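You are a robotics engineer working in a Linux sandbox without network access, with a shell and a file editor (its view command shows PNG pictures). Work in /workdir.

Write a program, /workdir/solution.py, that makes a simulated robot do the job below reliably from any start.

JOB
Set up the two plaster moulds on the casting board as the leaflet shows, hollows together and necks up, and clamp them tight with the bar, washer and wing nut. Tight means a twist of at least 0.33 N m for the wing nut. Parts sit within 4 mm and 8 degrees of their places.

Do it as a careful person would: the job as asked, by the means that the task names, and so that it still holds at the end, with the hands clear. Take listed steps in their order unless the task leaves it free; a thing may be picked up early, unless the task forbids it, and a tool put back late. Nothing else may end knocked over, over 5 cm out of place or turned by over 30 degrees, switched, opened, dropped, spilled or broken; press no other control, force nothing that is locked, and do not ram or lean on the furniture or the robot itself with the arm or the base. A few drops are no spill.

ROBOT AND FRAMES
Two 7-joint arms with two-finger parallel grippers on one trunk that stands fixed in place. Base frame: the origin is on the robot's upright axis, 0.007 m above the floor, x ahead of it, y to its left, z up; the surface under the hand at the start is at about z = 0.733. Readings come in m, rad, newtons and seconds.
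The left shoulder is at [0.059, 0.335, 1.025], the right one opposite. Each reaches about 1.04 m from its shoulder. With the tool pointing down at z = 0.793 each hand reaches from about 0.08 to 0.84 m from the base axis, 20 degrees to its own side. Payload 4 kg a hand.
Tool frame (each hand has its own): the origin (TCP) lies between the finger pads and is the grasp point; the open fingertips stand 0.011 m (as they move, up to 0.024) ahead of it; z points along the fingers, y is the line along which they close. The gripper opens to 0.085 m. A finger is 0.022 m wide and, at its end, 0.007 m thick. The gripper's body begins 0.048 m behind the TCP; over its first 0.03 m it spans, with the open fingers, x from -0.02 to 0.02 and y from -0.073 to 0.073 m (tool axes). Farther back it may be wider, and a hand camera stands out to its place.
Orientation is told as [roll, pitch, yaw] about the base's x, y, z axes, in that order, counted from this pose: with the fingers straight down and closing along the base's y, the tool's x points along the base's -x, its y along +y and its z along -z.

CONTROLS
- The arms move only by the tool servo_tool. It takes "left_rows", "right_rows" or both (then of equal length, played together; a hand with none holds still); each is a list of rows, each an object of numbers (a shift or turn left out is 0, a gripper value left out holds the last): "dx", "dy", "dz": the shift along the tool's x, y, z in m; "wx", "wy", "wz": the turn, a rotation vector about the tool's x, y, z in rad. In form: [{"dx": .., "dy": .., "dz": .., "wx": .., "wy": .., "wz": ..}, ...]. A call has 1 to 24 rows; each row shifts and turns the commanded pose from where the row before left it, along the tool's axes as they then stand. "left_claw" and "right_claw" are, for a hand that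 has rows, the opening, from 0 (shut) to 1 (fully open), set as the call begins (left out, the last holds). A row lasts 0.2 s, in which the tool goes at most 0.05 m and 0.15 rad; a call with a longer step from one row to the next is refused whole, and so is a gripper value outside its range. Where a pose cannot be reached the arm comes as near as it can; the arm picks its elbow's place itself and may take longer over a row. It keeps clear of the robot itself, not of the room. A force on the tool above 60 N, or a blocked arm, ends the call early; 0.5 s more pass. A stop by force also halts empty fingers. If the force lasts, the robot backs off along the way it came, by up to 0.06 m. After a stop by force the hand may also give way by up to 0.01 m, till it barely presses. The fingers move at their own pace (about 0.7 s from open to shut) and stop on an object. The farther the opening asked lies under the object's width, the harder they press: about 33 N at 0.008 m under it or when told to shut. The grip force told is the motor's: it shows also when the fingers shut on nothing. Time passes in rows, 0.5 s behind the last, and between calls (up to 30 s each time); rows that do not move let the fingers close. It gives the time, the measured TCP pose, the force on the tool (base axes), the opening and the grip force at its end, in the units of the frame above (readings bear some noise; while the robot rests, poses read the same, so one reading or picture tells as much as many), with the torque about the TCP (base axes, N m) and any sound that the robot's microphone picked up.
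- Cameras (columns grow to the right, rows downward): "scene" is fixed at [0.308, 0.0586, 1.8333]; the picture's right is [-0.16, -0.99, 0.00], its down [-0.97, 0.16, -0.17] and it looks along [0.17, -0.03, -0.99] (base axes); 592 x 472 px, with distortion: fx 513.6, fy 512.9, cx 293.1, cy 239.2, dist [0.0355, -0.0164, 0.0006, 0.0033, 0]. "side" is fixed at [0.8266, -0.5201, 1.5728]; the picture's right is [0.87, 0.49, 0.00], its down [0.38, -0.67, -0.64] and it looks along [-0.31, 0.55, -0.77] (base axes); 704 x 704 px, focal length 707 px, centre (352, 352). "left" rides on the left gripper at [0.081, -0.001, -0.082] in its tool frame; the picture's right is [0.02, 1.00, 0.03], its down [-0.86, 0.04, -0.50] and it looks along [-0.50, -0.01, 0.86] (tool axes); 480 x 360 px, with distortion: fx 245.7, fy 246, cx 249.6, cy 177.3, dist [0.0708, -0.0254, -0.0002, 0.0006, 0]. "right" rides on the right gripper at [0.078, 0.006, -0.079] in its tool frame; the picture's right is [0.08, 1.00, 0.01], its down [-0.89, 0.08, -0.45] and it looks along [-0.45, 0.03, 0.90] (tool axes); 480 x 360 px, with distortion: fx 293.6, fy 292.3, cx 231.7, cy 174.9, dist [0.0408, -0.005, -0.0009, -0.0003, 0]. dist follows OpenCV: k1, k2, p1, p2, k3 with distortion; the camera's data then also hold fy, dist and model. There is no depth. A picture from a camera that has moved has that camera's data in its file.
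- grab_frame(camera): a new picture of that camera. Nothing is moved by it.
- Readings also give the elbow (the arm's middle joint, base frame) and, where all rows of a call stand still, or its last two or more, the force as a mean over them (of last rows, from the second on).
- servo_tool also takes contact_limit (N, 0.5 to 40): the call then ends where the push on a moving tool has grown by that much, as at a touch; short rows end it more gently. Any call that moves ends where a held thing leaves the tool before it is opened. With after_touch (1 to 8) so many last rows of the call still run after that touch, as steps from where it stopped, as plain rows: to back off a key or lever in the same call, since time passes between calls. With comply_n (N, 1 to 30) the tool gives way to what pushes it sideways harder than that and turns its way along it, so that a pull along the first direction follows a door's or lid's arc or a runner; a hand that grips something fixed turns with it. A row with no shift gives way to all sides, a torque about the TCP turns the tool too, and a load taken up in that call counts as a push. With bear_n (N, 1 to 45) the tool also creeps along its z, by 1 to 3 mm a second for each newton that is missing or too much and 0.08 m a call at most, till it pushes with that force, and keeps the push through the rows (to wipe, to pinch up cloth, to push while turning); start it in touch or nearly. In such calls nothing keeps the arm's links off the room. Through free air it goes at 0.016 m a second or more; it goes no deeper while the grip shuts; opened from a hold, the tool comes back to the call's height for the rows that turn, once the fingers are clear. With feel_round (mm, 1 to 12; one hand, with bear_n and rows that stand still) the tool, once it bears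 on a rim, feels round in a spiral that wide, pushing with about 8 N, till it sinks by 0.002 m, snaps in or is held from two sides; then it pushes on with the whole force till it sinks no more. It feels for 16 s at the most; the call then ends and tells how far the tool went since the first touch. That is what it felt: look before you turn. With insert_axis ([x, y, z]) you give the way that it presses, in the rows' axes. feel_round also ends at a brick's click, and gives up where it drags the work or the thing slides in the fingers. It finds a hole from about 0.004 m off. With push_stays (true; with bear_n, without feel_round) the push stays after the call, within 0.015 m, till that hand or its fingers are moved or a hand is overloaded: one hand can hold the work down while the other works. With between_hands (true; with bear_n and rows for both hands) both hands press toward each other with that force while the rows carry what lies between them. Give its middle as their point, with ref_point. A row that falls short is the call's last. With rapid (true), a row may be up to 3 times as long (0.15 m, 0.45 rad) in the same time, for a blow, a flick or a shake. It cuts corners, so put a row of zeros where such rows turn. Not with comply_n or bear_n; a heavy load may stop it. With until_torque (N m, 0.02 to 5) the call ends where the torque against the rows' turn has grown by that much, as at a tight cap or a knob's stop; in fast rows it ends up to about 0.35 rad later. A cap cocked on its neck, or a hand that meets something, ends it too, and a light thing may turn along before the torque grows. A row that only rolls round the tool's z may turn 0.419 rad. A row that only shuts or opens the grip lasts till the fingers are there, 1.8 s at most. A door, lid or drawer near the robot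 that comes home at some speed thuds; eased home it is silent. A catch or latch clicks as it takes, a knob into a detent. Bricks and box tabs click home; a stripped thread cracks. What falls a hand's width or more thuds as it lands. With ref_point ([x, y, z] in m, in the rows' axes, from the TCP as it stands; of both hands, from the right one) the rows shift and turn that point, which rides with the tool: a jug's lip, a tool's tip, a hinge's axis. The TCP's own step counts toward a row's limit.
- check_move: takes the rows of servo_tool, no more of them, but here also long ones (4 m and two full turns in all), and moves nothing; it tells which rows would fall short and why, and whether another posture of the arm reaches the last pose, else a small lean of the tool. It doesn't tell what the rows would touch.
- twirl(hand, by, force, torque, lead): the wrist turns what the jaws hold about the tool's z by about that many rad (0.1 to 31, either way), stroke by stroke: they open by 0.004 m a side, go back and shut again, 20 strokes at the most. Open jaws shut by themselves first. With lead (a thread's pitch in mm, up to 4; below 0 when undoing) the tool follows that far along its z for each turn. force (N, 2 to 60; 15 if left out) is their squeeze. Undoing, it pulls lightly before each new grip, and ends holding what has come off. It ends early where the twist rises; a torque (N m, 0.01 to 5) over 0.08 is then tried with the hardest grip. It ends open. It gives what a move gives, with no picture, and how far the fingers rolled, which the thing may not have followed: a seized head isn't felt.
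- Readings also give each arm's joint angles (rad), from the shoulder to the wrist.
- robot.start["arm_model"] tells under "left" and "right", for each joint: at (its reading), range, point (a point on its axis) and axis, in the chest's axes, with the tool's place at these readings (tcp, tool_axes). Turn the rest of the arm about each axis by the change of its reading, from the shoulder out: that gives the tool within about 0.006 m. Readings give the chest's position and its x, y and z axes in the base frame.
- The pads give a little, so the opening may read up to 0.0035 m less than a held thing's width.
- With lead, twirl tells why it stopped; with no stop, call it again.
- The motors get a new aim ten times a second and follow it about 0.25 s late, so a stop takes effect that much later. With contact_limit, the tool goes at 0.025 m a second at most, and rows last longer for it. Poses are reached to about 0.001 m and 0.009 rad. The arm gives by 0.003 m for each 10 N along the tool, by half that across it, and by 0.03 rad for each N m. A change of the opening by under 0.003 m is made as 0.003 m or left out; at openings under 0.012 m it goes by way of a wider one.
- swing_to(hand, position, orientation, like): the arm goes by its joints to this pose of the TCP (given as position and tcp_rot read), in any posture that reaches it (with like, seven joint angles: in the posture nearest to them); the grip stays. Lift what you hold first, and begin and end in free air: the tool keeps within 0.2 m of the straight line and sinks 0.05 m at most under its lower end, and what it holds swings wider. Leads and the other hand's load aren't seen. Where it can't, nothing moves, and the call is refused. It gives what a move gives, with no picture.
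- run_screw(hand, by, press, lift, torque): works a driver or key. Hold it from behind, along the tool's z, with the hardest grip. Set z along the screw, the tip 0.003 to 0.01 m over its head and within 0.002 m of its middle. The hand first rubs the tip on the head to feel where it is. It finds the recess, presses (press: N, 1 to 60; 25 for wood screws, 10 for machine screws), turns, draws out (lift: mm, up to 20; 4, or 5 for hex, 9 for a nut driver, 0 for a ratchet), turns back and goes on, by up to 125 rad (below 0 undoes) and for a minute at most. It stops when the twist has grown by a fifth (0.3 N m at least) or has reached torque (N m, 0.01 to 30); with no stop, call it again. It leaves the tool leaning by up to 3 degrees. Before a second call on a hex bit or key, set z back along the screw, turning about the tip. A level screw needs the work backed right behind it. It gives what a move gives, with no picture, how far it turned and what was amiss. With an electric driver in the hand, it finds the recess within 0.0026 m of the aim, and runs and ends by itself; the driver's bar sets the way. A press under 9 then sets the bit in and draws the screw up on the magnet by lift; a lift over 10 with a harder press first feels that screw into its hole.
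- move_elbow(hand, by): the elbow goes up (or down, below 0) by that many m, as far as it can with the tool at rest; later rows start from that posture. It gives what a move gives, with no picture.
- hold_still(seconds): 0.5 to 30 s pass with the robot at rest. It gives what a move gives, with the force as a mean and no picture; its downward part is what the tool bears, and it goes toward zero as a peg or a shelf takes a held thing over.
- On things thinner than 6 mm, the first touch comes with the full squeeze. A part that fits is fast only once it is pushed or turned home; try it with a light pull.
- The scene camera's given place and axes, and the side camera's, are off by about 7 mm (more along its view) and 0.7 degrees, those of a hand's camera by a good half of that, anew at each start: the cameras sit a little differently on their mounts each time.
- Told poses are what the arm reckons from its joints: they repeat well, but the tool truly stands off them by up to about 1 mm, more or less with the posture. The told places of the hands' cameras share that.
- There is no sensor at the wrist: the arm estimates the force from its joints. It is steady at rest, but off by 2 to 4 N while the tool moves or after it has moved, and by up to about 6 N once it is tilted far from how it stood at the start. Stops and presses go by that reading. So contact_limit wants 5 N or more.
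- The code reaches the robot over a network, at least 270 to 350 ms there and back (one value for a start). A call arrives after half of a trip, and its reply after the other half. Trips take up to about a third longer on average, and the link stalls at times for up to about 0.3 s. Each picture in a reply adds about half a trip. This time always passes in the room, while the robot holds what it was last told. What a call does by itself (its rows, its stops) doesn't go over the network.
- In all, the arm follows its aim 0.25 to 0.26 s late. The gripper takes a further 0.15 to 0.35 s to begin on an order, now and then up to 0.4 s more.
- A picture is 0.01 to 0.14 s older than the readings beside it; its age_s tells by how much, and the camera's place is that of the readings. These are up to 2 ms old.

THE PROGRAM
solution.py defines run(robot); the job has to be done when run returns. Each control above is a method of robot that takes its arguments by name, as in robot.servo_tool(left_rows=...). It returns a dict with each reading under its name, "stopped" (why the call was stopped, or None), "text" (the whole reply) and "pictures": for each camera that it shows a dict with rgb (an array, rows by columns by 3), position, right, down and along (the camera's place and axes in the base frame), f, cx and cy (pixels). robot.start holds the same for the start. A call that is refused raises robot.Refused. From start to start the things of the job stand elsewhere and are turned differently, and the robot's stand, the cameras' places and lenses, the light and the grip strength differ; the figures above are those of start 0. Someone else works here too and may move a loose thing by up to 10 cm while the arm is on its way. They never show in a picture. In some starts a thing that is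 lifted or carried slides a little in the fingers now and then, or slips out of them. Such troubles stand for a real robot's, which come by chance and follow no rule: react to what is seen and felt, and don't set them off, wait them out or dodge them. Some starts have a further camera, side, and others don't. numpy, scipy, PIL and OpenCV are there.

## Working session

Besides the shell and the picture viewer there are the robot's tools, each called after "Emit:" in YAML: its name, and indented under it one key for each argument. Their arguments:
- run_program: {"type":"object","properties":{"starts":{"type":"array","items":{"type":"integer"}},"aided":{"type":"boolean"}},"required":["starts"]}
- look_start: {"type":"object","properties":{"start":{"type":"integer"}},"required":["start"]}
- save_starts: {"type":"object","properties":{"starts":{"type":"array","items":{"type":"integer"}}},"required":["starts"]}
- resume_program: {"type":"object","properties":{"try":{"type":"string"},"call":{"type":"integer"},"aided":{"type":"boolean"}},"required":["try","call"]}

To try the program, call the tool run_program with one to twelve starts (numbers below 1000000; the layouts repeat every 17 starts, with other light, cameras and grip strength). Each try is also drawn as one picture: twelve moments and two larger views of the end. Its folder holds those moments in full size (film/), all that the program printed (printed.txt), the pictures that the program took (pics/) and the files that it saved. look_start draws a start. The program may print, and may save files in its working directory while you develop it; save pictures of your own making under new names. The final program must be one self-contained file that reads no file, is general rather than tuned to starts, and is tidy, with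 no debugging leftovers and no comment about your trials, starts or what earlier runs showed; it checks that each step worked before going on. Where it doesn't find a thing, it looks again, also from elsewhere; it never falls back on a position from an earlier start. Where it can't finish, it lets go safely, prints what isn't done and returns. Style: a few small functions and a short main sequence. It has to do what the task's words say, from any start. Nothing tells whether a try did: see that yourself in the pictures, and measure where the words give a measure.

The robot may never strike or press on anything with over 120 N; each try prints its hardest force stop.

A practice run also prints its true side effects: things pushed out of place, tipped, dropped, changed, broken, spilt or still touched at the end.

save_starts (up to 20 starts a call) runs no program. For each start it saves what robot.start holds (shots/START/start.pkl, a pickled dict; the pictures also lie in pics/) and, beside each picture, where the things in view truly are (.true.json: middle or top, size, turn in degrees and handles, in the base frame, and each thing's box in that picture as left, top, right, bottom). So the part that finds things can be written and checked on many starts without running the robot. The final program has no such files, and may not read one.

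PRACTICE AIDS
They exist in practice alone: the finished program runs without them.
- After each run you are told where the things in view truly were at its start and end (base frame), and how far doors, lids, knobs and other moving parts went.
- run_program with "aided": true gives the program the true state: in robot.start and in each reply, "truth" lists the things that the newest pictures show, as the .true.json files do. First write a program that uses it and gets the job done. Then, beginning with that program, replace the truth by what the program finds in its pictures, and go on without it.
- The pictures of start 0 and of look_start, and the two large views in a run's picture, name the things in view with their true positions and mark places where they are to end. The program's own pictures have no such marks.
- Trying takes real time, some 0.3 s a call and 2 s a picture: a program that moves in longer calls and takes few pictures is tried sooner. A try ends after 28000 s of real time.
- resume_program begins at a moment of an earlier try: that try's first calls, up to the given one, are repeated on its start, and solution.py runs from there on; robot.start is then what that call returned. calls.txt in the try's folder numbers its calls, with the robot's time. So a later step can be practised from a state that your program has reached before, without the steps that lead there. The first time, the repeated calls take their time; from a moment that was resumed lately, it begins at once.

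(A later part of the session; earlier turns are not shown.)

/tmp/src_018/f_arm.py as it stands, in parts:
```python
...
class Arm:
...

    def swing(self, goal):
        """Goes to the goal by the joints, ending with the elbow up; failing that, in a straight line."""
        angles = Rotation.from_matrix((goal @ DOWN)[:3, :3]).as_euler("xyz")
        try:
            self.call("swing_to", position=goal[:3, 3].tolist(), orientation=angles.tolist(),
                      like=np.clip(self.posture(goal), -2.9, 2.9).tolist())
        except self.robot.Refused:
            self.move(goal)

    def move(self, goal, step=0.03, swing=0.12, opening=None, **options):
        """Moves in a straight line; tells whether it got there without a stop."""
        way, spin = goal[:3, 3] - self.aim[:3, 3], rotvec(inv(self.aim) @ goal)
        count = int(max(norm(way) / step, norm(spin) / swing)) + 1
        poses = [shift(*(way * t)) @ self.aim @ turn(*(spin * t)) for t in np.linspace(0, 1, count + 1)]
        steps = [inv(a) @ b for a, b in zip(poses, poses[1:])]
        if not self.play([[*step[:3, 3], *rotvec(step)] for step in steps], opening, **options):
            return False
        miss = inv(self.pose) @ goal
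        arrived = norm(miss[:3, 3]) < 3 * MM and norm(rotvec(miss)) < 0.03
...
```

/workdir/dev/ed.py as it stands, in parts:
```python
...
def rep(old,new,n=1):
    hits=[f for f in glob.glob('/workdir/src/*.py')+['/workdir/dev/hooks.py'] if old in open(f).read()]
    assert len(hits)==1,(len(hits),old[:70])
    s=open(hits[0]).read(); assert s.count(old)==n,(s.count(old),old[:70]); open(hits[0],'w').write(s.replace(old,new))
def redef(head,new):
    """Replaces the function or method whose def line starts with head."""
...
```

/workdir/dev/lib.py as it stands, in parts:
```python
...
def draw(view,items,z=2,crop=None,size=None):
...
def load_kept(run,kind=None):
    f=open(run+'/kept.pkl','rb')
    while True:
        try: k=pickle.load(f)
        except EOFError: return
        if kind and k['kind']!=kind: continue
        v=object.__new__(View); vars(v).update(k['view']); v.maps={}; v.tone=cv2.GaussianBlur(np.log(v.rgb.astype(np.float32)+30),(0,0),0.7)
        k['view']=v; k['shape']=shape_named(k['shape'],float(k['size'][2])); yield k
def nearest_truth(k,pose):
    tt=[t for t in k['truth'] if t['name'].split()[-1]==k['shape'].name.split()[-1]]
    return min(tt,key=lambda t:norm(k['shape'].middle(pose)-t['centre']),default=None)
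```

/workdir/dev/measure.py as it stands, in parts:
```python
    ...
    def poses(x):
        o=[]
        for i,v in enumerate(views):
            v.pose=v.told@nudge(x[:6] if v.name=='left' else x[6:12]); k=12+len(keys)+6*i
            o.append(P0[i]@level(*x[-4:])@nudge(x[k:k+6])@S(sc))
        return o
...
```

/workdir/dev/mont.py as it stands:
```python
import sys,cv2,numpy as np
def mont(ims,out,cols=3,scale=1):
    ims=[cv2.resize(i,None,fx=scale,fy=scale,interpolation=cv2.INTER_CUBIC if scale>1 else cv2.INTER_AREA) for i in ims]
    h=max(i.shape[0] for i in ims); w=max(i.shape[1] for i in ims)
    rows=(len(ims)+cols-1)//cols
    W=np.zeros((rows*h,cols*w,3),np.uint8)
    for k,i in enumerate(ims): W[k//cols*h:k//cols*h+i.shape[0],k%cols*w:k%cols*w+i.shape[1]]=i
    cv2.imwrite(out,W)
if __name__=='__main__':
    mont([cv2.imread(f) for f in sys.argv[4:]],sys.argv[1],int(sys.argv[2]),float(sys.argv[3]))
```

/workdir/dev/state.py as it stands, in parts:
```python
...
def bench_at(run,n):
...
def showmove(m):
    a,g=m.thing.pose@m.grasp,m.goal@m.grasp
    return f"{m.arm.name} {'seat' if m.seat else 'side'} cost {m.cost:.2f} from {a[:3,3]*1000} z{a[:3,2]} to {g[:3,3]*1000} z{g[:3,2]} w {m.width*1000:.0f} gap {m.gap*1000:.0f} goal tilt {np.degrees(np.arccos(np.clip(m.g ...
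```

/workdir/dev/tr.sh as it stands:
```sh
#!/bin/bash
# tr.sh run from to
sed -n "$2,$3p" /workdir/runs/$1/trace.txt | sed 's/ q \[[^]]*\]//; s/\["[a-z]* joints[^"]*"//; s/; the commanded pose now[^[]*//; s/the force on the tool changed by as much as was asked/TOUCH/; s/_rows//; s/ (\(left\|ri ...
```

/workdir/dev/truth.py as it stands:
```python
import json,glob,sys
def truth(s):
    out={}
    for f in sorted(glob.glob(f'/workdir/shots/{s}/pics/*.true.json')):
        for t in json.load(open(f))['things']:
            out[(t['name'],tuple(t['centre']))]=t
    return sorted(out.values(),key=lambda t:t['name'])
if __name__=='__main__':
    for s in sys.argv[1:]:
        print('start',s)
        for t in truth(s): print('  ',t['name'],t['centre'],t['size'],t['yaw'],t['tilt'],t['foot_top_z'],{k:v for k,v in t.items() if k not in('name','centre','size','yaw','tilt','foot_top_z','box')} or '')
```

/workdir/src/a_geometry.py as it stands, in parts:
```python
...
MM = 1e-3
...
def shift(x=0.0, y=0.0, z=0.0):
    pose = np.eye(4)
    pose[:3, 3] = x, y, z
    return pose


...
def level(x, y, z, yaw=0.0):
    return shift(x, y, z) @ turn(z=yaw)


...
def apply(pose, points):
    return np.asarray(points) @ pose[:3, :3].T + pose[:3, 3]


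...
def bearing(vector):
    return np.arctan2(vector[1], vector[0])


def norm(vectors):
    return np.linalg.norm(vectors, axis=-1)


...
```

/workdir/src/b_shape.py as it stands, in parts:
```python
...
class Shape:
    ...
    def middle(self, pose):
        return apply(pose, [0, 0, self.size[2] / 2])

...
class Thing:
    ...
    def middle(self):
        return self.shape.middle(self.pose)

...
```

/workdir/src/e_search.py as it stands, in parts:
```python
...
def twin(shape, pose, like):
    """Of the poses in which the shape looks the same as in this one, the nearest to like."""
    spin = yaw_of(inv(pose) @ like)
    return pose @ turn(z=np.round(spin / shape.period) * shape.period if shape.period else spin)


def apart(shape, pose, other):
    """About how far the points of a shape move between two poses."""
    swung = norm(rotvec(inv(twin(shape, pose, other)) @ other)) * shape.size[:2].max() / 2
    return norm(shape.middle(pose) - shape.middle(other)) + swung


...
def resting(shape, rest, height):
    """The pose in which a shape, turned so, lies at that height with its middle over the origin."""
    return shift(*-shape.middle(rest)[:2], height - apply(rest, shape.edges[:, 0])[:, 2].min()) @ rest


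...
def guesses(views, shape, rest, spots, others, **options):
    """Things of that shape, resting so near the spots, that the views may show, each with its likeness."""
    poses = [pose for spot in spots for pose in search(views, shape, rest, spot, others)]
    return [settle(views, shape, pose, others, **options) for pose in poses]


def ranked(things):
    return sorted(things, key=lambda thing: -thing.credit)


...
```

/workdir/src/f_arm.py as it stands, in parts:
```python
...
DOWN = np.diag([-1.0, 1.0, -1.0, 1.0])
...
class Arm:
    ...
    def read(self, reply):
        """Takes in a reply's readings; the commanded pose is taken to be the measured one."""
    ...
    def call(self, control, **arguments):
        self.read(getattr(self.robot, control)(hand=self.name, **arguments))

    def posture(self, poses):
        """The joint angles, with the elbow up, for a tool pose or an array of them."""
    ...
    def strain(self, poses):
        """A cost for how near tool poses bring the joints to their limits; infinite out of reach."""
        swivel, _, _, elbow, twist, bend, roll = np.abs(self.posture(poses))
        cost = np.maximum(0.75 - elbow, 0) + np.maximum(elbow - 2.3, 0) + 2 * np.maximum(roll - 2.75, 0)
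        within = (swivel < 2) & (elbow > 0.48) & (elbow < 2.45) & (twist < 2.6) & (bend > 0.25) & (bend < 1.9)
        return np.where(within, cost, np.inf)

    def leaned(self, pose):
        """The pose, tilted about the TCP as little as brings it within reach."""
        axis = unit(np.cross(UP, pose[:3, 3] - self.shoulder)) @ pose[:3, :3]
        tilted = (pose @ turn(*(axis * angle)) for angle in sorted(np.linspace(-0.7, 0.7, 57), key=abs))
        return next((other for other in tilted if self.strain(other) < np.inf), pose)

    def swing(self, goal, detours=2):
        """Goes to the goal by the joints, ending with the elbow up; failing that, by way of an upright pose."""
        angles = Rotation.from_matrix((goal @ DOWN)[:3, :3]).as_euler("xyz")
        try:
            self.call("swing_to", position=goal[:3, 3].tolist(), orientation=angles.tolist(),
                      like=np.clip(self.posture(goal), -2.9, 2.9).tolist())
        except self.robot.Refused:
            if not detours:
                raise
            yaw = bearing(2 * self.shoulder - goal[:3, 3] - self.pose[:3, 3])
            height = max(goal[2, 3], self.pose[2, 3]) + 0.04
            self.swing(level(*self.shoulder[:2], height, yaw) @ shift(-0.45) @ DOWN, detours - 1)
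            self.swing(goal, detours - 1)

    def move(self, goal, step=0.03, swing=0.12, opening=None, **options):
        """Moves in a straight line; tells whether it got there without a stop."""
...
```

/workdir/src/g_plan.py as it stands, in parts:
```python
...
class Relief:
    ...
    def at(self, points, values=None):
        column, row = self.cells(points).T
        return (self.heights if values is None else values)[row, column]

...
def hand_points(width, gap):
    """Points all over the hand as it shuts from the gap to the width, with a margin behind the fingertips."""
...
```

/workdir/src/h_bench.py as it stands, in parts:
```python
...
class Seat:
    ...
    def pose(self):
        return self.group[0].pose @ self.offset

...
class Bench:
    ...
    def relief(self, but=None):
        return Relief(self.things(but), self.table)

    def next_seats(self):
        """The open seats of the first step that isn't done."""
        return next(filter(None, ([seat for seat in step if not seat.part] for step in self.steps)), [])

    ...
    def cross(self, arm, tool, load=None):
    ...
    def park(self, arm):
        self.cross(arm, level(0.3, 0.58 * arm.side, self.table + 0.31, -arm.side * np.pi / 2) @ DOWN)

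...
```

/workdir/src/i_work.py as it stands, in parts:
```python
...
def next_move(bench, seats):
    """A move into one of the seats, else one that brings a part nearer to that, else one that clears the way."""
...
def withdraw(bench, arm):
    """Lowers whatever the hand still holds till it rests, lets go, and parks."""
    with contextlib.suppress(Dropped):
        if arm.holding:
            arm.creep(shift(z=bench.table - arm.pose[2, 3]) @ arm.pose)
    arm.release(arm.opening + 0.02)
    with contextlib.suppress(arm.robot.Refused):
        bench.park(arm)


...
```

```bash
cd /workdir && bash dev/tr.sh 025_start120 205 235 330
```

```text
205 look {camera: left}
206 servo {left: (3, [-0.0, -0.1, -30.0, -0.0, 0.0, 0.0])} -> t549 [558.6 136.7 941.3] F [0.8, -0.4, 0.7] T [0.08, 0.1, -0.07] o 0.0626 g 0.0  ]
207 servo {left: (2, [0.1, -0.3, -52.6, 0.5, 0.0, 0.0])} -> t550 [558.2 137.1 994.2] F [0.6, 0.1, -0.5] T [-0.02, -0.05, -0.06] o 0.0626 g 0.1  ]
208 swing {hand: left} -> t560 [ 565.3 -109.7  996. ] F [-0.1, -1.3, -1.0] T [0.15, -0.24, 0.08] o 0.0626 g 0.1  []
209 look {camera: left}
210 servo {left: (5, [-81.7, 1.2, 97.5, 4.4, -1.9, -0.5]), left_claw: 0.62} -> t564 [ 564.2 -109.7  868.6] F [-0.2, -0.8, -0.2] T [0.16, -0.17, 0.17] o 0.054 g 0.0  ]
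211 look {camera: left}
212 servo {left: (5, [-53.3, -0.1, 64.0, 0.6, 1.6, 0.4]), contact_limit: 7} -> t569 [ 564.  -109.3  785.6] F [-1.6, -2.3, 0.5] T [0.33, -0.37, 0.26] o 0.054 g 0.0  ]
213 look {camera: left}
214 servo {left: (1, [-0.4, -0.1, 1.4, -1.4, 2.6, 0.4]), contact_limit: 7} -> t572 [ 564.2 -111.1  784. ] F [-1.8, -2.6, 0.1] T [0.46, -0.42, 0.33] o 0.054 g 0.1  ]
215 servo {left: (1, [0.0, 0.0, 0.0, 0.0, 0.0, 0.0]), left_claw: 0.27} -> t574 [ 564.2 -111.   784. ] F [-1.7, -2.4, 0.3] T [0.49, -0.38, 0.31] o 0.0349 g 54.7  ]
216 servo {left: (3, [19.3, 0.1, -22.9, 0.0, 0.0, -0.0])} -> t576 [ 564.  -110.6  813.7] F [0.3, -1.4, -0.8] T [0.22, -0.21, 0.06] o 0.0349 g 55.2  ]
217 servo {left: (7, [125.3, 0.4, -148.2, 0.5, 0.5, -1.1])} -> t578 [ 563.6 -111.  1007.7] F [-1.0, -2.4, -1.6] T [0.2, -0.25, 0.19] o 0.0349 g 54.9  ]
218 swing_to {hand: left} REFUSED it found no way there; nothing moved
219 swing {hand: left} -> t583 [ 472.4  159.9 1080.1] F [1.1, -0.5, -0.8] T [0.04, 0.01, -0.02] o 0.0349 g 55.0  []
220 swing_to {hand: left} REFUSED it found no way there; nothing moved
221 swing {hand: left} -> t585 [ 498.5  245.  1120.8] F [0.6, -0.6, -1.3] T [0.17, -0.12, -0.06] o 0.0349 g 54.5  []
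222 swing_to {hand: left} REFUSED it found no way there; nothing moved
223 servo {left: (19, [0.7, 0.7, 372.2, 0.0, 0.0, -0.0]), contact_limit: 7} -> t599 [499.  245.  813.9] F [1.4, 0.8, 0.4] T [-0.2, -0.1, 0.11] o 0.0349 g 54.8 stopped in row 17: TOUCH
224 servo {left: (1, [0.0, 0.0, 0.0, 0.0, 0.0, 0.0]), left_claw: 0.64} -> t600 [498.  245.3 813.7] F [1.6, 0.8, -0.1] T [-0.06, 0.05, 0.05] o 0.0547 g 0.1  ]
225 servo {left: (3, [0.1, 0.1, -30.0, 0.0, 0.0, -0.0])} -> t602 [498.5 245.1 844.5] F [1.5, -0.7, 0.5] T [0.05, 0.1, -0.01] o 0.0547 g 0.0  ]
226 servo {left: (5, [0.2, 0.2, -120.2, -0.0, 2.5, 0.0])} -> t604 [498.  245.2 963.9] F [0.9, -0.1, -0.6] T [0.1, -0.1, -0.09] o 0.0547 g 0.1  ]
227 swing {hand: left} -> t607 [ 300.   580.  1058.2] F [0.6, -1.5, -0.3] T [0.33, 0.03, -0.13] o 0.0547 g 0.1  []
228 servo {right: (1, [0.0, 0.0, 0.0, 0.0, 0.0, 0.0]), right_claw: 1.0} -> t608 [ 300.5 -580.  1058.4] F [-1.3, -1.9, 1.5] T [0.24, -0.19, -0.12] o 0.0853 g 0.2  ]
229 swing {hand: right} -> t609 [ 300.5 -580.  1058.4] F [-1.3, -1.8, 1.5] T [0.22, -0.18, -0.11] o 0.0853 g 0.0  []
```

```bash
cd /workdir && export OMP_NUM_THREADS=1 OPENBLAS_NUM_THREADS=1 && cat > /tmp/t1.py <<'E'
exec(open('/workdir/dev/state.py').read())
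np.set_printoptions(precision=3,suppress=True)
b,V=bench_at('runs/025_start120',205)
m=next_move(b,b.next_seats())
print(showmove(m))
arm=m.arm
tool=m.goal@m.grasp
print(arm.posture(tool), arm.strain(tool))
def sw(goal,detours=2):
    print('swing',goal[:3,3],goal[:3,2],arm.posture(goal),arm.strain(goal))
arm.swing=sw; arm.move=lambda *a,**k: None
arm.pose=m.thing.pose@m.grasp
b.loose.remove(m.thing)
b.cross(arm,tool,m)
for z in np.arange(0,0.3,0.02):
    g=shift(z=z)@tool; print(z, arm.posture(g), arm.strain(g), arm.strain(arm.leaned(g)))
import pickle
s=pickle.load(open('shots/0/start.pkl','rb')); print(s['arm_model']['left']['range'])
print(b.leaflet.pose)
E
python3 /tmp/t1.py
```

```text
left side cost 1.60 from [ 564.767 -109.662  785.236] z[ 0.195 -0.613 -0.766] to [710.    292.529 817.003] z[-0.    -0.766 -0.643] w 35 gap 9 goal tilt 0
[-0.29   1.254  0.     0.779 -0.829  1.481 -1.038] 0.0
swing [0.71  0.293 1.041] [-0.    -0.766 -0.643] [-0.29   1.06   0.     0.483 -0.856  1.81  -1.403] 0.266844125919853
0.0 [-0.29   1.254  0.     0.779 -0.829  1.481 -1.038] 0.0 0.0
0.02 [-0.29   1.225  0.     0.779 -0.827  1.5   -1.059] 0.0 0.0
0.04 [-0.29   1.197  0.     0.774 -0.825  1.522 -1.083] 0.0 0.0
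0.06 [-0.29   1.172  0.     0.765 -0.825  1.546 -1.108] 0.0 0.0
0.08 [-0.29   1.148  0.     0.752 -0.824  1.571 -1.136] 0.0 0.0
0.1 [-0.29   1.127  0.     0.734 -0.825  1.597 -1.165] 0.016449769153610072 0.016449769153610072
0.12 [-0.29   1.108  0.     0.71  -0.826  1.626 -1.196] 0.03957114660498251 0.03957114660498251
0.14 [-0.29   1.091  0.     0.682 -0.828  1.657 -1.229] 0.06811611320621513 0.06811611320621513
0.16 [-0.29   1.078  0.     0.647 -0.832  1.689 -1.265] 0.10270127817084762 0.10270127817084762
0.18 [-0.29   1.067  0.     0.606 -0.837  1.724 -1.303] 0.14423890520329385 0.14423890520329385
0.2 [-0.29   1.061  0.     0.556 -0.844  1.762 -1.346] 0.19413949969532462 0.19413949969532462
0.22 [-0.29   1.059  0.     0.495 -0.854  1.803 -1.394] 0.2547476519824465 0.2547476519824465
0.24 [-0.29   1.065  0.     0.42  -0.868  1.848 -1.449] inf 0.22227119263166406
0.26 [-0.29   1.082  0.     0.318 -0.889  1.902 -1.517] inf 0.2457754276385542
0.28 [-0.29   1.129 -0.     0.147 -0.926  1.978 -1.621] inf 0.22484846529113223
[[-3.05433, 3.05433], [-2.19911, 2.19911], [-3.05433, 3.05433], [0.03491, 2.53073], [-3.05433, 3.05433], [-2.04204, 2.04204], [-3.05433, 3.05433]]
[[ 0.998 -0.062  0.     0.83 ]
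 [ 0.062  0.998  0.     0.148]
 [ 0.     0.     1.     0.749]
 [ 0.     0.     0.     1.   ]]
```

```bash
cd /workdir && grep -h " swing " runs/0[12]*/trace.txt | grep -o "q \[[^]]*\]" | tr -d 'q[]' | awk '{ if ($4<0.65) print $4, $6}' | sort | uniq -c | head -40; grep -l REFUSED runs/0*/log.txt; for f in $(grep -l "262. REFUSED" runs/02*/log.txt); do d=$(basename $(dirname $f)); bash dev/tr.sh $d 259 267 200; done
```

```text
      1 0.4 1.6
      2 0.4 1.7
      1 0.5 1.
      1 0.5 1.3
      8 0.5 1.4
     18 0.5 1.5
     52 0.5 1.6
     73 0.5 1.7
      3 0.5 1.8
      1 0.6 1.
      3 0.6 1.3
     12 0.6 1.4
     39 0.6 1.5
    122 0.6 1.6
     38 0.6 1.7
      3 0.6 1.8
      7 0.6 1.9
runs/018_start5/log.txt
runs/019_start14/log.txt
runs/024_start80/log.txt
runs/025_start120/log.txt
runs/025_start125/log.txt
runs/025_start126/log.txt
259 servo {left: (1, [0.0, 0.0, 0.0, 0.0, 0.0, 0.0]), left_claw: 0.37} -> t630 [440.4 -84.6 763.9] F [0.2, -0.3, -1.1] T [0.25, 0.0, -0.07] o 0.044 g 51.7  ]
260 servo {left: (3, [-19.3, -0.1, -23.0, 0.0, 0.0, 0.0])} -> t631 [439.7 -83.6 793.6] F [0.7, 0.5, -3.1] T [-0.03, -0.21, -0.09] o 0.044 g 52.1  ]
261 servo {left: (7, [-128.9, -1.0, -153.7, 0.1, -1.5, 0.8])} -> t633 [440.  -84.6 994.4] F [-0.7, 0.5, -4.7] T [0.0, -0.52, -0.16] o 0.044 g 52.3  ]
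262 swing_to {hand: left} REFUSED it found no way there; nothing moved
263 swing {hand: left} -> t640 [ 340.6  -16.3 1034.4] F [0.6, 2.2, -0.6] T [-0.24, 0.14, -0.03] o 0.044 g 52.1  []
264 swing {hand: left} -> t645 [ 555.2 -342.4  992.3] F [-0.3, -0.5, -1.1] T [0.1, -0.06, 0.16] o 0.044 g 51.4  []
265 look {camera: left}
266 servo {left: (12, [-181.3, 0.3, 127.7, -0.0, -2.2, -2.5]), contact_limit: 7} -> t656 [ 555.2 -342.7  770.8] F [-1.1, -1.5, 0.8] T [0.32, 0.14, 0.32] o 0.044 g 51.9  ]
267 servo {left: (5, [-6.5, -0.1, 4.9, -0.2, -1.1, -1.8]), contact_limit: 7} -> t658 [ 555.2 -343.5  763. ] F [-2.3, -1.4, -0.6] T [0.3, -0.15, 0.35] o 0.044 g 51.7  ]
```

```bash
cd /workdir && cat dev/ed.py && python3 - <<'E'
exec(open('dev/ed.py').read())
redef("def swing(", '''    def swing(self, goal):
        """Goes to the goal by the joints, ending with the elbow up; failing that, by way of other poses."""
        def arrives(pose):
            angles = Rotation.from_matrix((pose @ DOWN)[:3, :3]).as_euler("xyz")
            with contextlib.suppress(self.robot.Refused):
                self.call("swing_to", position=pose[:3, 3].tolist(), orientation=angles.tolist(),
                          like=np.clip(self.posture(pose), -2.9, 2.9).tolist())
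                return True

        yaw = bearing(2 * self.shoulder - goal[:3, 3] - self.pose[:3, 3])
        upright = level(*self.shoulder[:2], max(goal[2, 3], self.pose[2, 3]), yaw) @ shift(-0.45) @ DOWN
        nearer = shift(*(self.shoulder - goal[:3, 3])[:2] / 10) @ goal
        for detour in (shift(z=0.04) @ upright, shift(z=0.08) @ upright, nearer):
            if arrives(goal):
                return
            arrives(detour)
        self.move(goal)
''')
rep('''    with contextlib.suppress(arm.robot.Refused):
        bench.park(arm)
''','''    bench.park(arm)
''')
E
sed -n 66,86p src/f_arm.py; grep -n -A14 "MOVE wing nut" runs/025_start132/log.txt | cut -c1-200 | head -60; cat dev/lib.py
```

```text
import glob
def rep(old,new,n=1):
    hits=[f for f in glob.glob('/workdir/src/*.py')+['/workdir/dev/hooks.py'] if old in open(f).read()]
    assert len(hits)==1,(len(hits),old[:70])
    s=open(hits[0]).read(); assert s.count(old)==n,(s.count(old),old[:70]); open(hits[0],'w').write(s.replace(old,new))
def redef(head,new):
    """Replaces the function or method whose def line starts with head."""
    hits=[f for f in glob.glob('/workdir/src/*.py') if '\n'+head in open(f).read()]
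    assert len(hits)==1,(hits,head)
    L=open(hits[0]).read().split('\n'); i=next(k for k,l in enumerate(L) if l.startswith(head)); ind=len(head)-len(head.lstrip()); j=i+1
    while j<len(L) and (not L[j].strip() or len(L[j])-len(L[j].lstrip())>ind): j+=1
    while not L[j-1].strip(): j-=1
    if not new:
        while j<len(L) and not L[j].strip(): j+=1
    open(hits[0],'w').write('\n'.join(L[:i]+(new.strip('\n').split('\n') if new else [])+L[j:]))
        axis = unit(np.cross(UP, pose[:3, 3] - self.shoulder)) @ pose[:3, :3]
        tilted = (pose @ turn(*(axis * angle)) for angle in sorted(np.linspace(-0.7, 0.7, 57), key=abs))
        return next((other for other in tilted if self.strain(other) < np.inf), pose)

    def swing(self, goal, detours=2):
        """Goes to the goal by the joints, ending with the elbow up; failing that, by way of an upright pose."""
        angles = Rotation.from_matrix((goal @ DOWN)[:3, :3]).as_euler("xyz")
        try:
            self.call("swing_to", position=goal[:3, 3].tolist(), orientation=angles.tolist(),
                      like=np.clip(self.posture(goal), -2.9, 2.9).tolist())
        except self.robot.Refused:
            if not detours:
                raise
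            yaw = bearing(2 * self.shoulder - goal[:3, 3] - self.pose[:3, 3])
            height = max(goal[2, 3], self.pose[2, 3]) + 0.04
            self.swing(level(*self.shoulder[:2], height, yaw) @ shift(-0.45) @ DOWN, detours - 1)
            self.swing(goal, detours - 1)

    def move(self, goal, step=0.03, swing=0.12, opening=None, **options):
        """Moves in a straight line; tells whether it got there without a stop."""
        way, spin = goal[:3, 3] - self.aim[:3, 3], rotvec(inv(self.aim) @ goal)
133:[249] MOVE wing nut left SIDE cost 0.12 from [412.3  19.9 753.6] to [ 566.2 -100.3  753.6] tilts [-0.  0.] w 42 gap 9 cpu 71
134-[251]    review wing nut 0.73 (0.73 0.77) moved 0.6 err [-0.5 -0.5 -0.2] yaw -0.4 tilt 115.0/115
135-[253]    review wing nut 0.79 (0.79 0.72) moved 0.3 err [-0.7 -0.3 -0.4] yaw -0.5 tilt 115.0/115
136-[255]    review wing nut 0.78 (0.78 0.80) moved 0.3 err [-0.5 -0.3 -0.6] yaw -0.3 tilt 115.0/115
137-[263]    held wing nut share 0.70 [ 0.2  0.1 -0.4 -0.2  1.4  0.4]
138-[263]        err [-0.8 -0.2  0.2] yaw -0.4 tilt 115.1/115
139-[268]   found wing nut [ 564.9 -104.5  736.6] 0.83/0.77 err [-0.1 -0.5 -0.4] yaw -0.4 tilt 115.0/115
140:[268] MOVE wing nut left SIDE cost 1.46 from [570.8 -94.5 755.7] to [ 544.  -104.   753.4] tilts [-40.  55.] w 42 gap 9 cpu 74
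141-[274]    review wing nut 0.79 (0.79 0.72) moved 1.0 err [-0.4 -1.3 -0.2] yaw -0.1 tilt 115.0/115
142-[276]    review wing nut 0.63 (0.32 0.73) moved 1.6 err [ 0.  -0.4 -0. ] yaw 1.6 tilt 115.0/115
143:[276] MOVE wing nut left SIDE cost 0.12 from [ 567.1 -100.6  753.8] to [ 566.2 -100.3  753.6] tilts [0. 0.] w 42 gap 9 cpu 76
144-[280]    review wing nut 0.78 (0.78 0.73) moved 1.4 err [-0.5 -0.9 -0.1] yaw -0.2 tilt 115.0/115
145-[282]    review wing nut 0.87 (0.87 0.75) moved 0.8 err [-0.3 -0.4 -0.2] yaw -0.7 tilt 115.0/115
146-[284]    review wing nut 0.79 (0.79 0.77) moved 0.4 err [-0.1 -0.4 -0.5] yaw -0.5 tilt 115.0/115
147-[292]    held wing nut share 0.69 [ 0.1  0.1 -0.2  0.3  4.2 -0.3]
148-[292]        err [ 0.1 -0.7 -0.2] yaw -0.1 tilt 115.2/115
149-[297]   found wing nut [ 564.1 -103.7  736.6] 0.83/0.76 err [-0.9 -0.7 -0.4] yaw -0.4 tilt 115.0/115
150:[297] MOVE wing nut left SIDE cost 1.71 from [569.7 -93.6 755.7] to [ 544.  -104.   753.4] tilts [-40.  55.] w 42 gap 9 cpu 78
151-[303]    review wing nut 0.79 (0.79 0.72) moved 0.9 err [-0.9 -1.5 -0.3] yaw -0.9 tilt 115.0/115
152-[305]    review wing nut 0.62 (0.29 0.72) moved 1.7 err [-0.7 -0.5  0.1] yaw 0.9 tilt 115.0/115
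153:[305] MOVE wing nut left SIDE cost 0.12 from [566.4 -99.7 753.9] to [ 566.2 -100.3  753.6] tilts [-0. -0.] w 42 gap 9 cpu 80
154-[309]    review wing nut 0.77 (0.77 0.71) moved 6.3 err [-0.6 -0.6  0.3] yaw -0.4 tilt 98.5/115
155-[311]    review wing nut 0.79 (0.79 0.66) moved 0.5 err [-0.3 -0.3  0.3] yaw -0.6 tilt 98.5/115
156-[313]    review wing nut 0.85 (0.76 0.48) moved 6.6 err [-0.4 -0.5 -0.3] yaw -0.4 tilt 115.0/115
157-[321]    held wing nut share 0.57 [-0.7 -0.1  1.1  0.3 -1.9  0.2]
158-[321]        err [-0.7 -0.7 -0.7] yaw 0.1 tilt 115.1/115
159-[326]   found wing nut [ 564.8 -103.   736.8] 0.87/0.77 err [-0.2  0.  -0.2] yaw 0.1 tilt 115.0/115
160:[326] MOVE wing nut left SIDE cost 1.96 from [570.5 -92.9 755.9] to [ 544.  -104.   753.4] tilts [-40.  55.] w 42 gap 9 cpu 83
161-[332]    review wing nut 0.78 (0.78 0.68) moved 1.5 err [-0.8 -0.5 -0.1] yaw 2.1 tilt 115.0/115
162:[332] MOVE wing nut right SIDE cost 0.12 from [566.2 -99.7 753.7] to [ 644.  -107.7  753.6] tilts [0. 0.] w 42 gap 9 cpu 85
163-[337]    review wing nut 0.83 (0.83 0.73) moved 1.4 err [-0.7 -0.1 -0.1] yaw -0.5 tilt 115.0/115
164-[339]    review wing nut 0.82 (0.82 0.72) moved 0.2 err [-0.6 -0.2 -0.3] yaw -0.4 tilt 115.0/115
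165-[341]    review wing nut 0.82 (0.82 0.77) moved 0.4 err [-0.9 -0.3 -0.4] yaw -0.2 tilt 115.0/115
166-[349]    held wing nut share 0.61 [ 0.3 -0.  -1.4  0.3  8.9 -1.2]
167-[349]        err [ 0.1 -1.3  0.2] yaw -0.3 tilt 115.4/115
168-[354]   found wing nut [ 644.  -111.4  736.6] 0.79/0.76 err [-0.  -0.4 -0.4] yaw -0.5 tilt 115.0/115
169:[354] MOVE wing nut left SIDE cost 1.46 from [644.1 -99.8 755.7] to [ 544.  -104.   753.4] tilts [-40.  55.] w 42 gap 9 cpu 88
170-[361]    review wing nut 0.79 (0.79 0.68) moved 1.1 err [-0.  -1.  -0.3] yaw -1.8 tilt 115.0/115
171-[363]    review wing nut 0.62 (0.32 0.72) moved 1.5 err [-0.1 -0.6 -0.2] yaw 1.1 tilt 115.0/115
172-[371]    held wing nut share 0.66 [-1.1  0.1 -0.4 -0.8  1.8  0.6]
173-[371]        err [ 0.1  0.2 -1. ] yaw -0.0 tilt 20.1/20
174-[376]   found wing nut [ 561.7 -104.5  741.2] 0.69/0.67 err [-0.3 -0.5  0.2] yaw -0.1 tilt 0.0/0
175:[376] MOVE wing nut left seat cost 0.00 from [ 561.7 -104.5  760.8] to [533.9 137.3 915.2] tilts [0. 0.] w 42 gap 9 cpu 91
176-[380]    review wing nut 0.79 (0.79 0.83) moved 0.3 err [-0.2 -0.8  0.3] yaw -0.2 tilt 0.0/0
177-[382]    review wing nut 0.86 (0.86 0.82) moved 0.3 err [-0.1 -0.6  0.2] yaw -0.4 tilt 0.0/0
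178-[384]    review wing nut 0.78 (0.78 0.69) moved 0.7 err [ 0.5 -0.3  0.3] yaw -0.4 tilt 0.0/0
179-[390]    held wing nut share 0.68 [-1.5 -0.   0.6  0.1  3.2  0.1]
180-[390]        err [ 0.4  0.1 -0.3] yaw 0.3 tilt 0.1/0
181-[390]    track 0.80 err [ 0.3 -0.8  0.5] yaw 0.3 tilt 0.0/0
182-[393]    held wing nut share 0.75 [-0.7  0.1  1.3 -0.6  3.5  0.2]
183-[393]        err [-0.2 -0.5 -1.5] yaw 0.3 tilt 0.3/0
184-[393]    track 0.82 err [ 0.1 -0.7  0.5] yaw 0.3 tilt 0.0/0
185-[395]    over seat -0.0 None
186-[398]    seated wing nut 0.81 [-0.3 -0.2  0.   0.3 -0.1  1. ] goal err [ 0.1 -0.7 -1.4] yaw 0.3 tilt 0.0/0
187-[405]    twist 0.02 nut [535. 138. 897.] 68.0 0 board [535. 138. 811.] -83.0 tcp [533.6 136.9 911.6] -113
188-[412]    twist 0.06 nut [535. 138. 896.] -112.0 0 board [535. 138. 811.] -83.0 tcp [533.3 137.8 911.2] -112
189-[419]    twist 0.04 nut [535. 138. 896.] 68.0 0 board [535. 138. 811.] -83.0 tcp [534.5 136.8 913.5] -113
import glob,sys,pickle,time
sys.path.insert(0,'/workdir/dev')
exec(''.join(l for f in sorted(glob.glob('/workdir/src/*.py')) for l in open(f) if '# DEV' not in l))
from mont import mont
from truth import truth
np.set_printoptions(precision=2,suppress=True,linewidth=200)
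SCALES=np.array([100.,97.86,98.35,102.18,102.08,98.35,102.04,100.78,98.16,105.78,112.13,107.09,107.38,97.4,111.4,104.19,109.12])*0.00949
def S(s): return np.diag([s,s,s,1.])
def draw(view,items,z=2,crop=None,size=None):
    im=cv2.resize(np.ascontiguousarray(view.rgb[:,:,::-1]),None,fx=z,fy=z,interpolation=cv2.INTER_CUBIC); allp=[]
    for k,(shape,pose,*o) in enumerate(items):
        _,px,_=visible_edges(view,shape,pose,o[0] if o else ())
        for u in (px+0.5)*z-0.5: cv2.circle(im,tuple(np.round(u).astype(int)),1 if z>2 else 0,[(0,255,0),(0,0,255),(255,0,255),(255,200,0)][k%4],-1)
        allp.append(px)
    if crop and len(allp[0]):
        p=allp[0]*z; c=(p.max(0)+p.min(0))/2; r=int((p.max(0)-p.min(0)).max()+crop*z)
        im=cv2.resize(cv2.getRectSubPix(im,(r,r),tuple(c)),(size,size),interpolation=cv2.INTER_AREA)
    return im
class FakeArm:
    def __init__(self,name): self.name=name; self.correction=np.eye(4); self.side=1 if name=='left' else -1
def load_shots(f):
    out=[]; arms={n:FakeArm(n) for n in('left','right')}
    for x in pickle.load(open(f,'rb')):
        T=np.eye(4); T[:3,:3]=x['R']; T[:3,3]=x['p']; a=arms[x['hand']]; a.pose=T; a.opening=x['opening']
        v=View(x['pic'],a); v.tag=x['tag']; v.name=x['hand']; v.opening=x['opening']; v.truth=x.get('truth'); out.append(v)
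    return out
def load_run(run, start=None):
    """Views of a run from its pics/ and trace.txt, by call number."""
    import json,re,os
    from PIL import Image
    s=int(run.rstrip('/').split('start')[1]); st=os.path.exists(f'/workdir/shots/{s}') and pickle.load(open(f'/workdir/shots/{s}/start.pkl','rb'))
    arms={n:FakeArm(n) for n in('left','right')}; mount={}
    def told(p):
        T=shift(*p['position']); T[:3,:3]=Rotation.from_matrix(np.column_stack([p['right'],p['down'],p['along']])).as_matrix(); return T
    if not st:
        byf={round(k['view'].focal[0]):inv(k['view'].tool)@k['view'].told for k in load_kept(run)}
        for n in arms: f0=json.load(open(glob.glob(run+f'/pics/*_{n}.json')[0]))['f']; mount[n]=byf[min(byf,key=lambda f:abs(f-f0))]
    for n in arms if st else ():
        T=shift(*st[n+'_position']); T[:3,:3]=Rotation.from_euler('xyz',st[n+'_tcp_rot']).as_matrix()@DOWN[:3,:3]; mount[n]=inv(T)@told(st['pictures'][n])
    files=sorted(f for f in glob.glob(run+'/pics/*.json') if not os.path.basename(f).startswith('000')); out={}; op={'left':.085,'right':.085}; k=0
    if not glob.glob(run+'/pics/000*'): files=files[-sum(' look ' in l[:12] for l in open(run+'/trace.txt')):]
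    for l in open(run+'/trace.txt'):
        n='left' if 'left' in l.split('->')[0] else 'right'
        if ' look ' not in l[:12]:
            m=re.search(r' o ([\d.]+)',l); op[n]=float(m.group(1)) if m else op[n]; continue
        if k>=len(files): break
        p=json.load(open(files[k])); p['rgb']=np.array(Image.open(files[k][:-4]+'png').convert('RGB')); k+=1
        a=arms[n]; a.pose=told(p)@inv(mount[n]); a.opening=op[n]; out[int(l.split()[0])]=View(p,a)
    return out,list(arms.values())
@functools.cache
def shape_named(name,z):
    s=globals()[name.split()[-1]+'_shape'](); s.rescale(z/s.size[2]); return s
def load_kept(run,kind=None):
    f=open(run+'/kept.pkl','rb')
    while True:
        try: k=pickle.load(f)
        except EOFError: return
        if kind and k['kind']!=kind: continue
        v=object.__new__(View); vars(v).update(k['view']); v.maps={}; v.tone=cv2.GaussianBlur(np.log(v.rgb.astype(np.float32)+30),(0,0),0.7)
        k['view']=v; k['shape']=shape_named(k['shape'],float(k['size'][2])); yield k
def nearest_truth(k,pose):
    tt=[t for t in k['truth'] if t['name'].split()[-1]==k['shape'].name.split()[-1]]
    return min(tt,key=lambda t:norm(k['shape'].middle(pose)-t['centre']),default=None)Traceback (most recent call last):
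  File "<stdin>", line 2, in <module>
  File "<string>", line 9, in redef
AssertionError: ([], 'def swing(')
```

```bash
cd /workdir && export OMP_NUM_THREADS=1 OPENBLAS_NUM_THREADS=1 && python3 - <<'E'
exec(open('dev/ed.py').read())
redef("    def swing(", '''    def swing(self, goal):
        """Goes to the goal by the joints, ending with the elbow up; failing that, by way of other poses."""
        def arrives(pose):
            angles = Rotation.from_matrix((pose @ DOWN)[:3, :3]).as_euler("xyz")
            with contextlib.suppress(self.robot.Refused):
                self.call("swing_to", position=pose[:3, 3].tolist(), orientation=angles.tolist(),
                          like=np.clip(self.posture(pose), -2.9, 2.9).tolist())
                return True

        yaw = bearing(2 * self.shoulder - goal[:3, 3] - self.pose[:3, 3])
        upright = level(*self.shoulder[:2], max(goal[2, 3], self.pose[2, 3]), yaw) @ shift(-0.45) @ DOWN
        nearer = shift(*(self.shoulder - goal[:3, 3])[:2] / 10) @ goal
        for detour in (shift(z=0.04) @ upright, shift(z=0.08) @ upright, nearer):
            if arrives(goal):
                return
            arrives(detour)
        self.move(goal)
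''')
rep('''    with contextlib.suppress(arm.robot.Refused):
        bench.park(arm)
''','''    bench.park(arm)
''')
E
cat > /tmp/t2.py <<'E'
exec(open('/workdir/dev/state.py').read())
np.set_printoptions(precision=1,suppress=True)
run='runs/025_start132'
K={k['n']:k for k in load_kept(run,'review')}
for cp,ns in ((268,(274,276)),(297,(303,305)),(326,(332,))):
    b,V=bench_at(run,cp)
    m=next_move(b,b.next_seats()); print(showmove(m))
    R=b.relief(but=m.thing)
    for n in ns:
        pose=twin(m.thing.shape,K[n]['fitted'],m.thing.pose)
        P=hand_points(m.width,m.gap/2); W=apply(shift(z=MM)@pose@m.grasp,P); bad=W[:,2]<=R.at(W)+0.8*MM
        print(n,apart(m.thing.shape,m.thing.pose,pose)*1000,bad.sum(),P[bad][:3]*1000,W[bad][:3]*1000,R.at(W)[bad][:3]*1000)
E
python3 /tmp/t2.py
```

```text
left side cost 1.46 from [570.8 -94.5 755.7] z[-0.3 -0.6 -0.8] to [ 544.  -104.   753.4] z[ 0.8 -0.  -0.6] w 42 gap 9 goal tilt 20
274 0.9544689639401582 0 [] [] []
276 1.1213399587143331 1 [[108. -27. -67.]] [[606.5  29.3 739. ]] [748.2]
left side cost 1.46 from [569.7 -93.6 755.7] z[-0.3 -0.6 -0.8] to [ 544.  -104.   753.4] z[ 0.8 -0.  -0.6] w 42 gap 9 goal tilt 20
303 0.9318636318480702 0 [] [] []
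305 1.0700629271840725 1 [[108. -27. -67.]] [[605.3  30.4 739.1]] [748.2]
left side cost 1.46 from [570.5 -92.9 755.9] z[-0.3 -0.6 -0.8] to [ 544.  -104.   753.4] z[ 0.8 -0.  -0.6] w 42 gap 9 goal tilt 20
332 1.5198507673581623 1 [[108. -27. -67.]] [[604.7  30.5 738.9]] [748.2]
```

```bash
cd /workdir && export OMP_NUM_THREADS=1 OPENBLAS_NUM_THREADS=1 && cat > /tmp/t3.py <<'E'
exec(open('/workdir/dev/state.py').read())
rows=[]
for run in sorted(glob.glob('runs/02[2-5]_start*')):
    try: K=[k for k in load_kept(run,'review') if k['shape'].name=='wing nut']
    except Exception as e: continue
    for k in K:
        t=nearest_truth(k,k['pose'])
        if not t or not 90<t['tilt']<120 or norm(k['shape'].middle(k['pose'])-t['centre'])>0.01: continue
        s=k['shape']; v=k['view']; table=apply(k['pose'],s.edges[:,0])[:,2].min()
        c=[]
        for r in s.rests[1:3]:
            g=ranked(guesses([v],s,resting(s,r,table),[s.middle(k['pose'])],()))
            c.append(g[0].credit if g else 0.01)
        true=0 if t['tilt']>107 else 1
        rows.append((norm(v.pose[:3,3]-k['pose'][:3,3]),t['tilt'],c[1-true]/c[true],run[5:],k['n']))
rows.sort(key=lambda r:-r[2])
print(len(rows),sum(r[1]<107 for r in rows))
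for r in rows[:22]: print('%.3f %d %.2f %s %d'%r)
print('98s'); 
for r in rows:
    if r[1]<107: print('%.3f %d %.2f %s %d'%r)
E
time python3 /tmp/t3.py
```

```text
121 22
0.305 98 3.23 024_start63 382
0.130 115 1.61 024_start68 257
0.318 115 1.47 025_start128 272
0.133 115 1.41 025_start129 449
0.139 115 1.38 025_start124 269
0.313 115 1.37 025_start128 264
0.308 115 1.35 025_start123 280
0.135 98 1.34 024_start63 386
0.314 115 1.33 025_start122 317
0.135 98 1.29 024_start63 396
0.140 115 1.27 025_start123 312
0.224 115 1.26 025_start123 282
0.132 115 1.24 024_start51 257
0.223 115 1.20 025_start123 289
0.310 115 1.20 024_start63 345
0.228 115 1.16 025_start122 319
0.220 115 1.16 024_start63 347
0.130 115 1.12 024_start80 446
0.225 115 1.12 025_start132 311
0.219 115 1.12 023_start29 86
0.141 115 1.12 025_start132 276
0.332 115 1.11 025_start132 309
98s
0.305 98 3.23 024_start63 382
0.135 98 1.34 024_start63 386
0.135 98 1.29 024_start63 396
0.135 98 1.05 024_start63 436
0.184 98 1.03 024_start63 434
0.134 98 0.98 024_start63 463
0.305 98 0.79 024_start63 459
0.305 98 0.76 024_start63 486
0.184 98 0.71 024_start63 488
0.182 98 0.68 024_start63 394
0.182 98 0.65 024_start63 461
0.126 98 0.64 024_start63 502
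0.176 98 0.61 024_start63 494
0.306 98 0.60 024_start63 392
0.364 98 0.58 024_start63 498
0.364 98 0.57 024_start63 311
0.339 98 0.56 024_start63 390
0.221 98 0.55 024_start63 500
0.222 98 0.52 024_start63 313
0.306 98 0.52 024_start63 432
0.183 98 0.51 024_start63 384
0.127 98 0.51 024_start63 315
real	0m18.722s
user	0m17.637s
sys	0m0.641s
```

```bash
cd /workdir && export OMP_NUM_THREADS=1 OPENBLAS_NUM_THREADS=1 && cat dev/mont.py && cat > /tmp/t4.py <<'E'
exec(open('/workdir/dev/state.py').read())
ims=[]
for run,n in (('024_start68',257),('025_start129',449),('025_start124',269),('025_start123',312),('025_start123',282),('024_start63',386)):
    k=[k for k in load_kept('runs/'+run,'review') if k['n']==n][0]
    ims.append(draw(k['view'],[(k['shape'],k['fitted'])],z=5,crop=16,size=420))
    im=draw(k['view'],[(k['shape'],k['fitted'])],z=5,crop=16,size=420)
cv2.imwrite('/tmp/m.png',np.vstack([np.hstack(ims[:3]),np.hstack(ims[3:])]))
E
python3 /tmp/t4.py
```

```text
import sys,cv2,numpy as np
def mont(ims,out,cols=3,scale=1):
    ims=[cv2.resize(i,None,fx=scale,fy=scale,interpolation=cv2.INTER_CUBIC if scale>1 else cv2.INTER_AREA) for i in ims]
    h=max(i.shape[0] for i in ims); w=max(i.shape[1] for i in ims)
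    rows=(len(ims)+cols-1)//cols
    W=np.zeros((rows*h,cols*w,3),np.uint8)
    for k,i in enumerate(ims): W[k//cols*h:k//cols*h+i.shape[0],k%cols*w:k%cols*w+i.shape[1]]=i
    cv2.imwrite(out,W)
if __name__=='__main__':
    mont([cv2.imread(f) for f in sys.argv[4:]],sys.argv[1],int(sys.argv[2]),float(sys.argv[3]))
```

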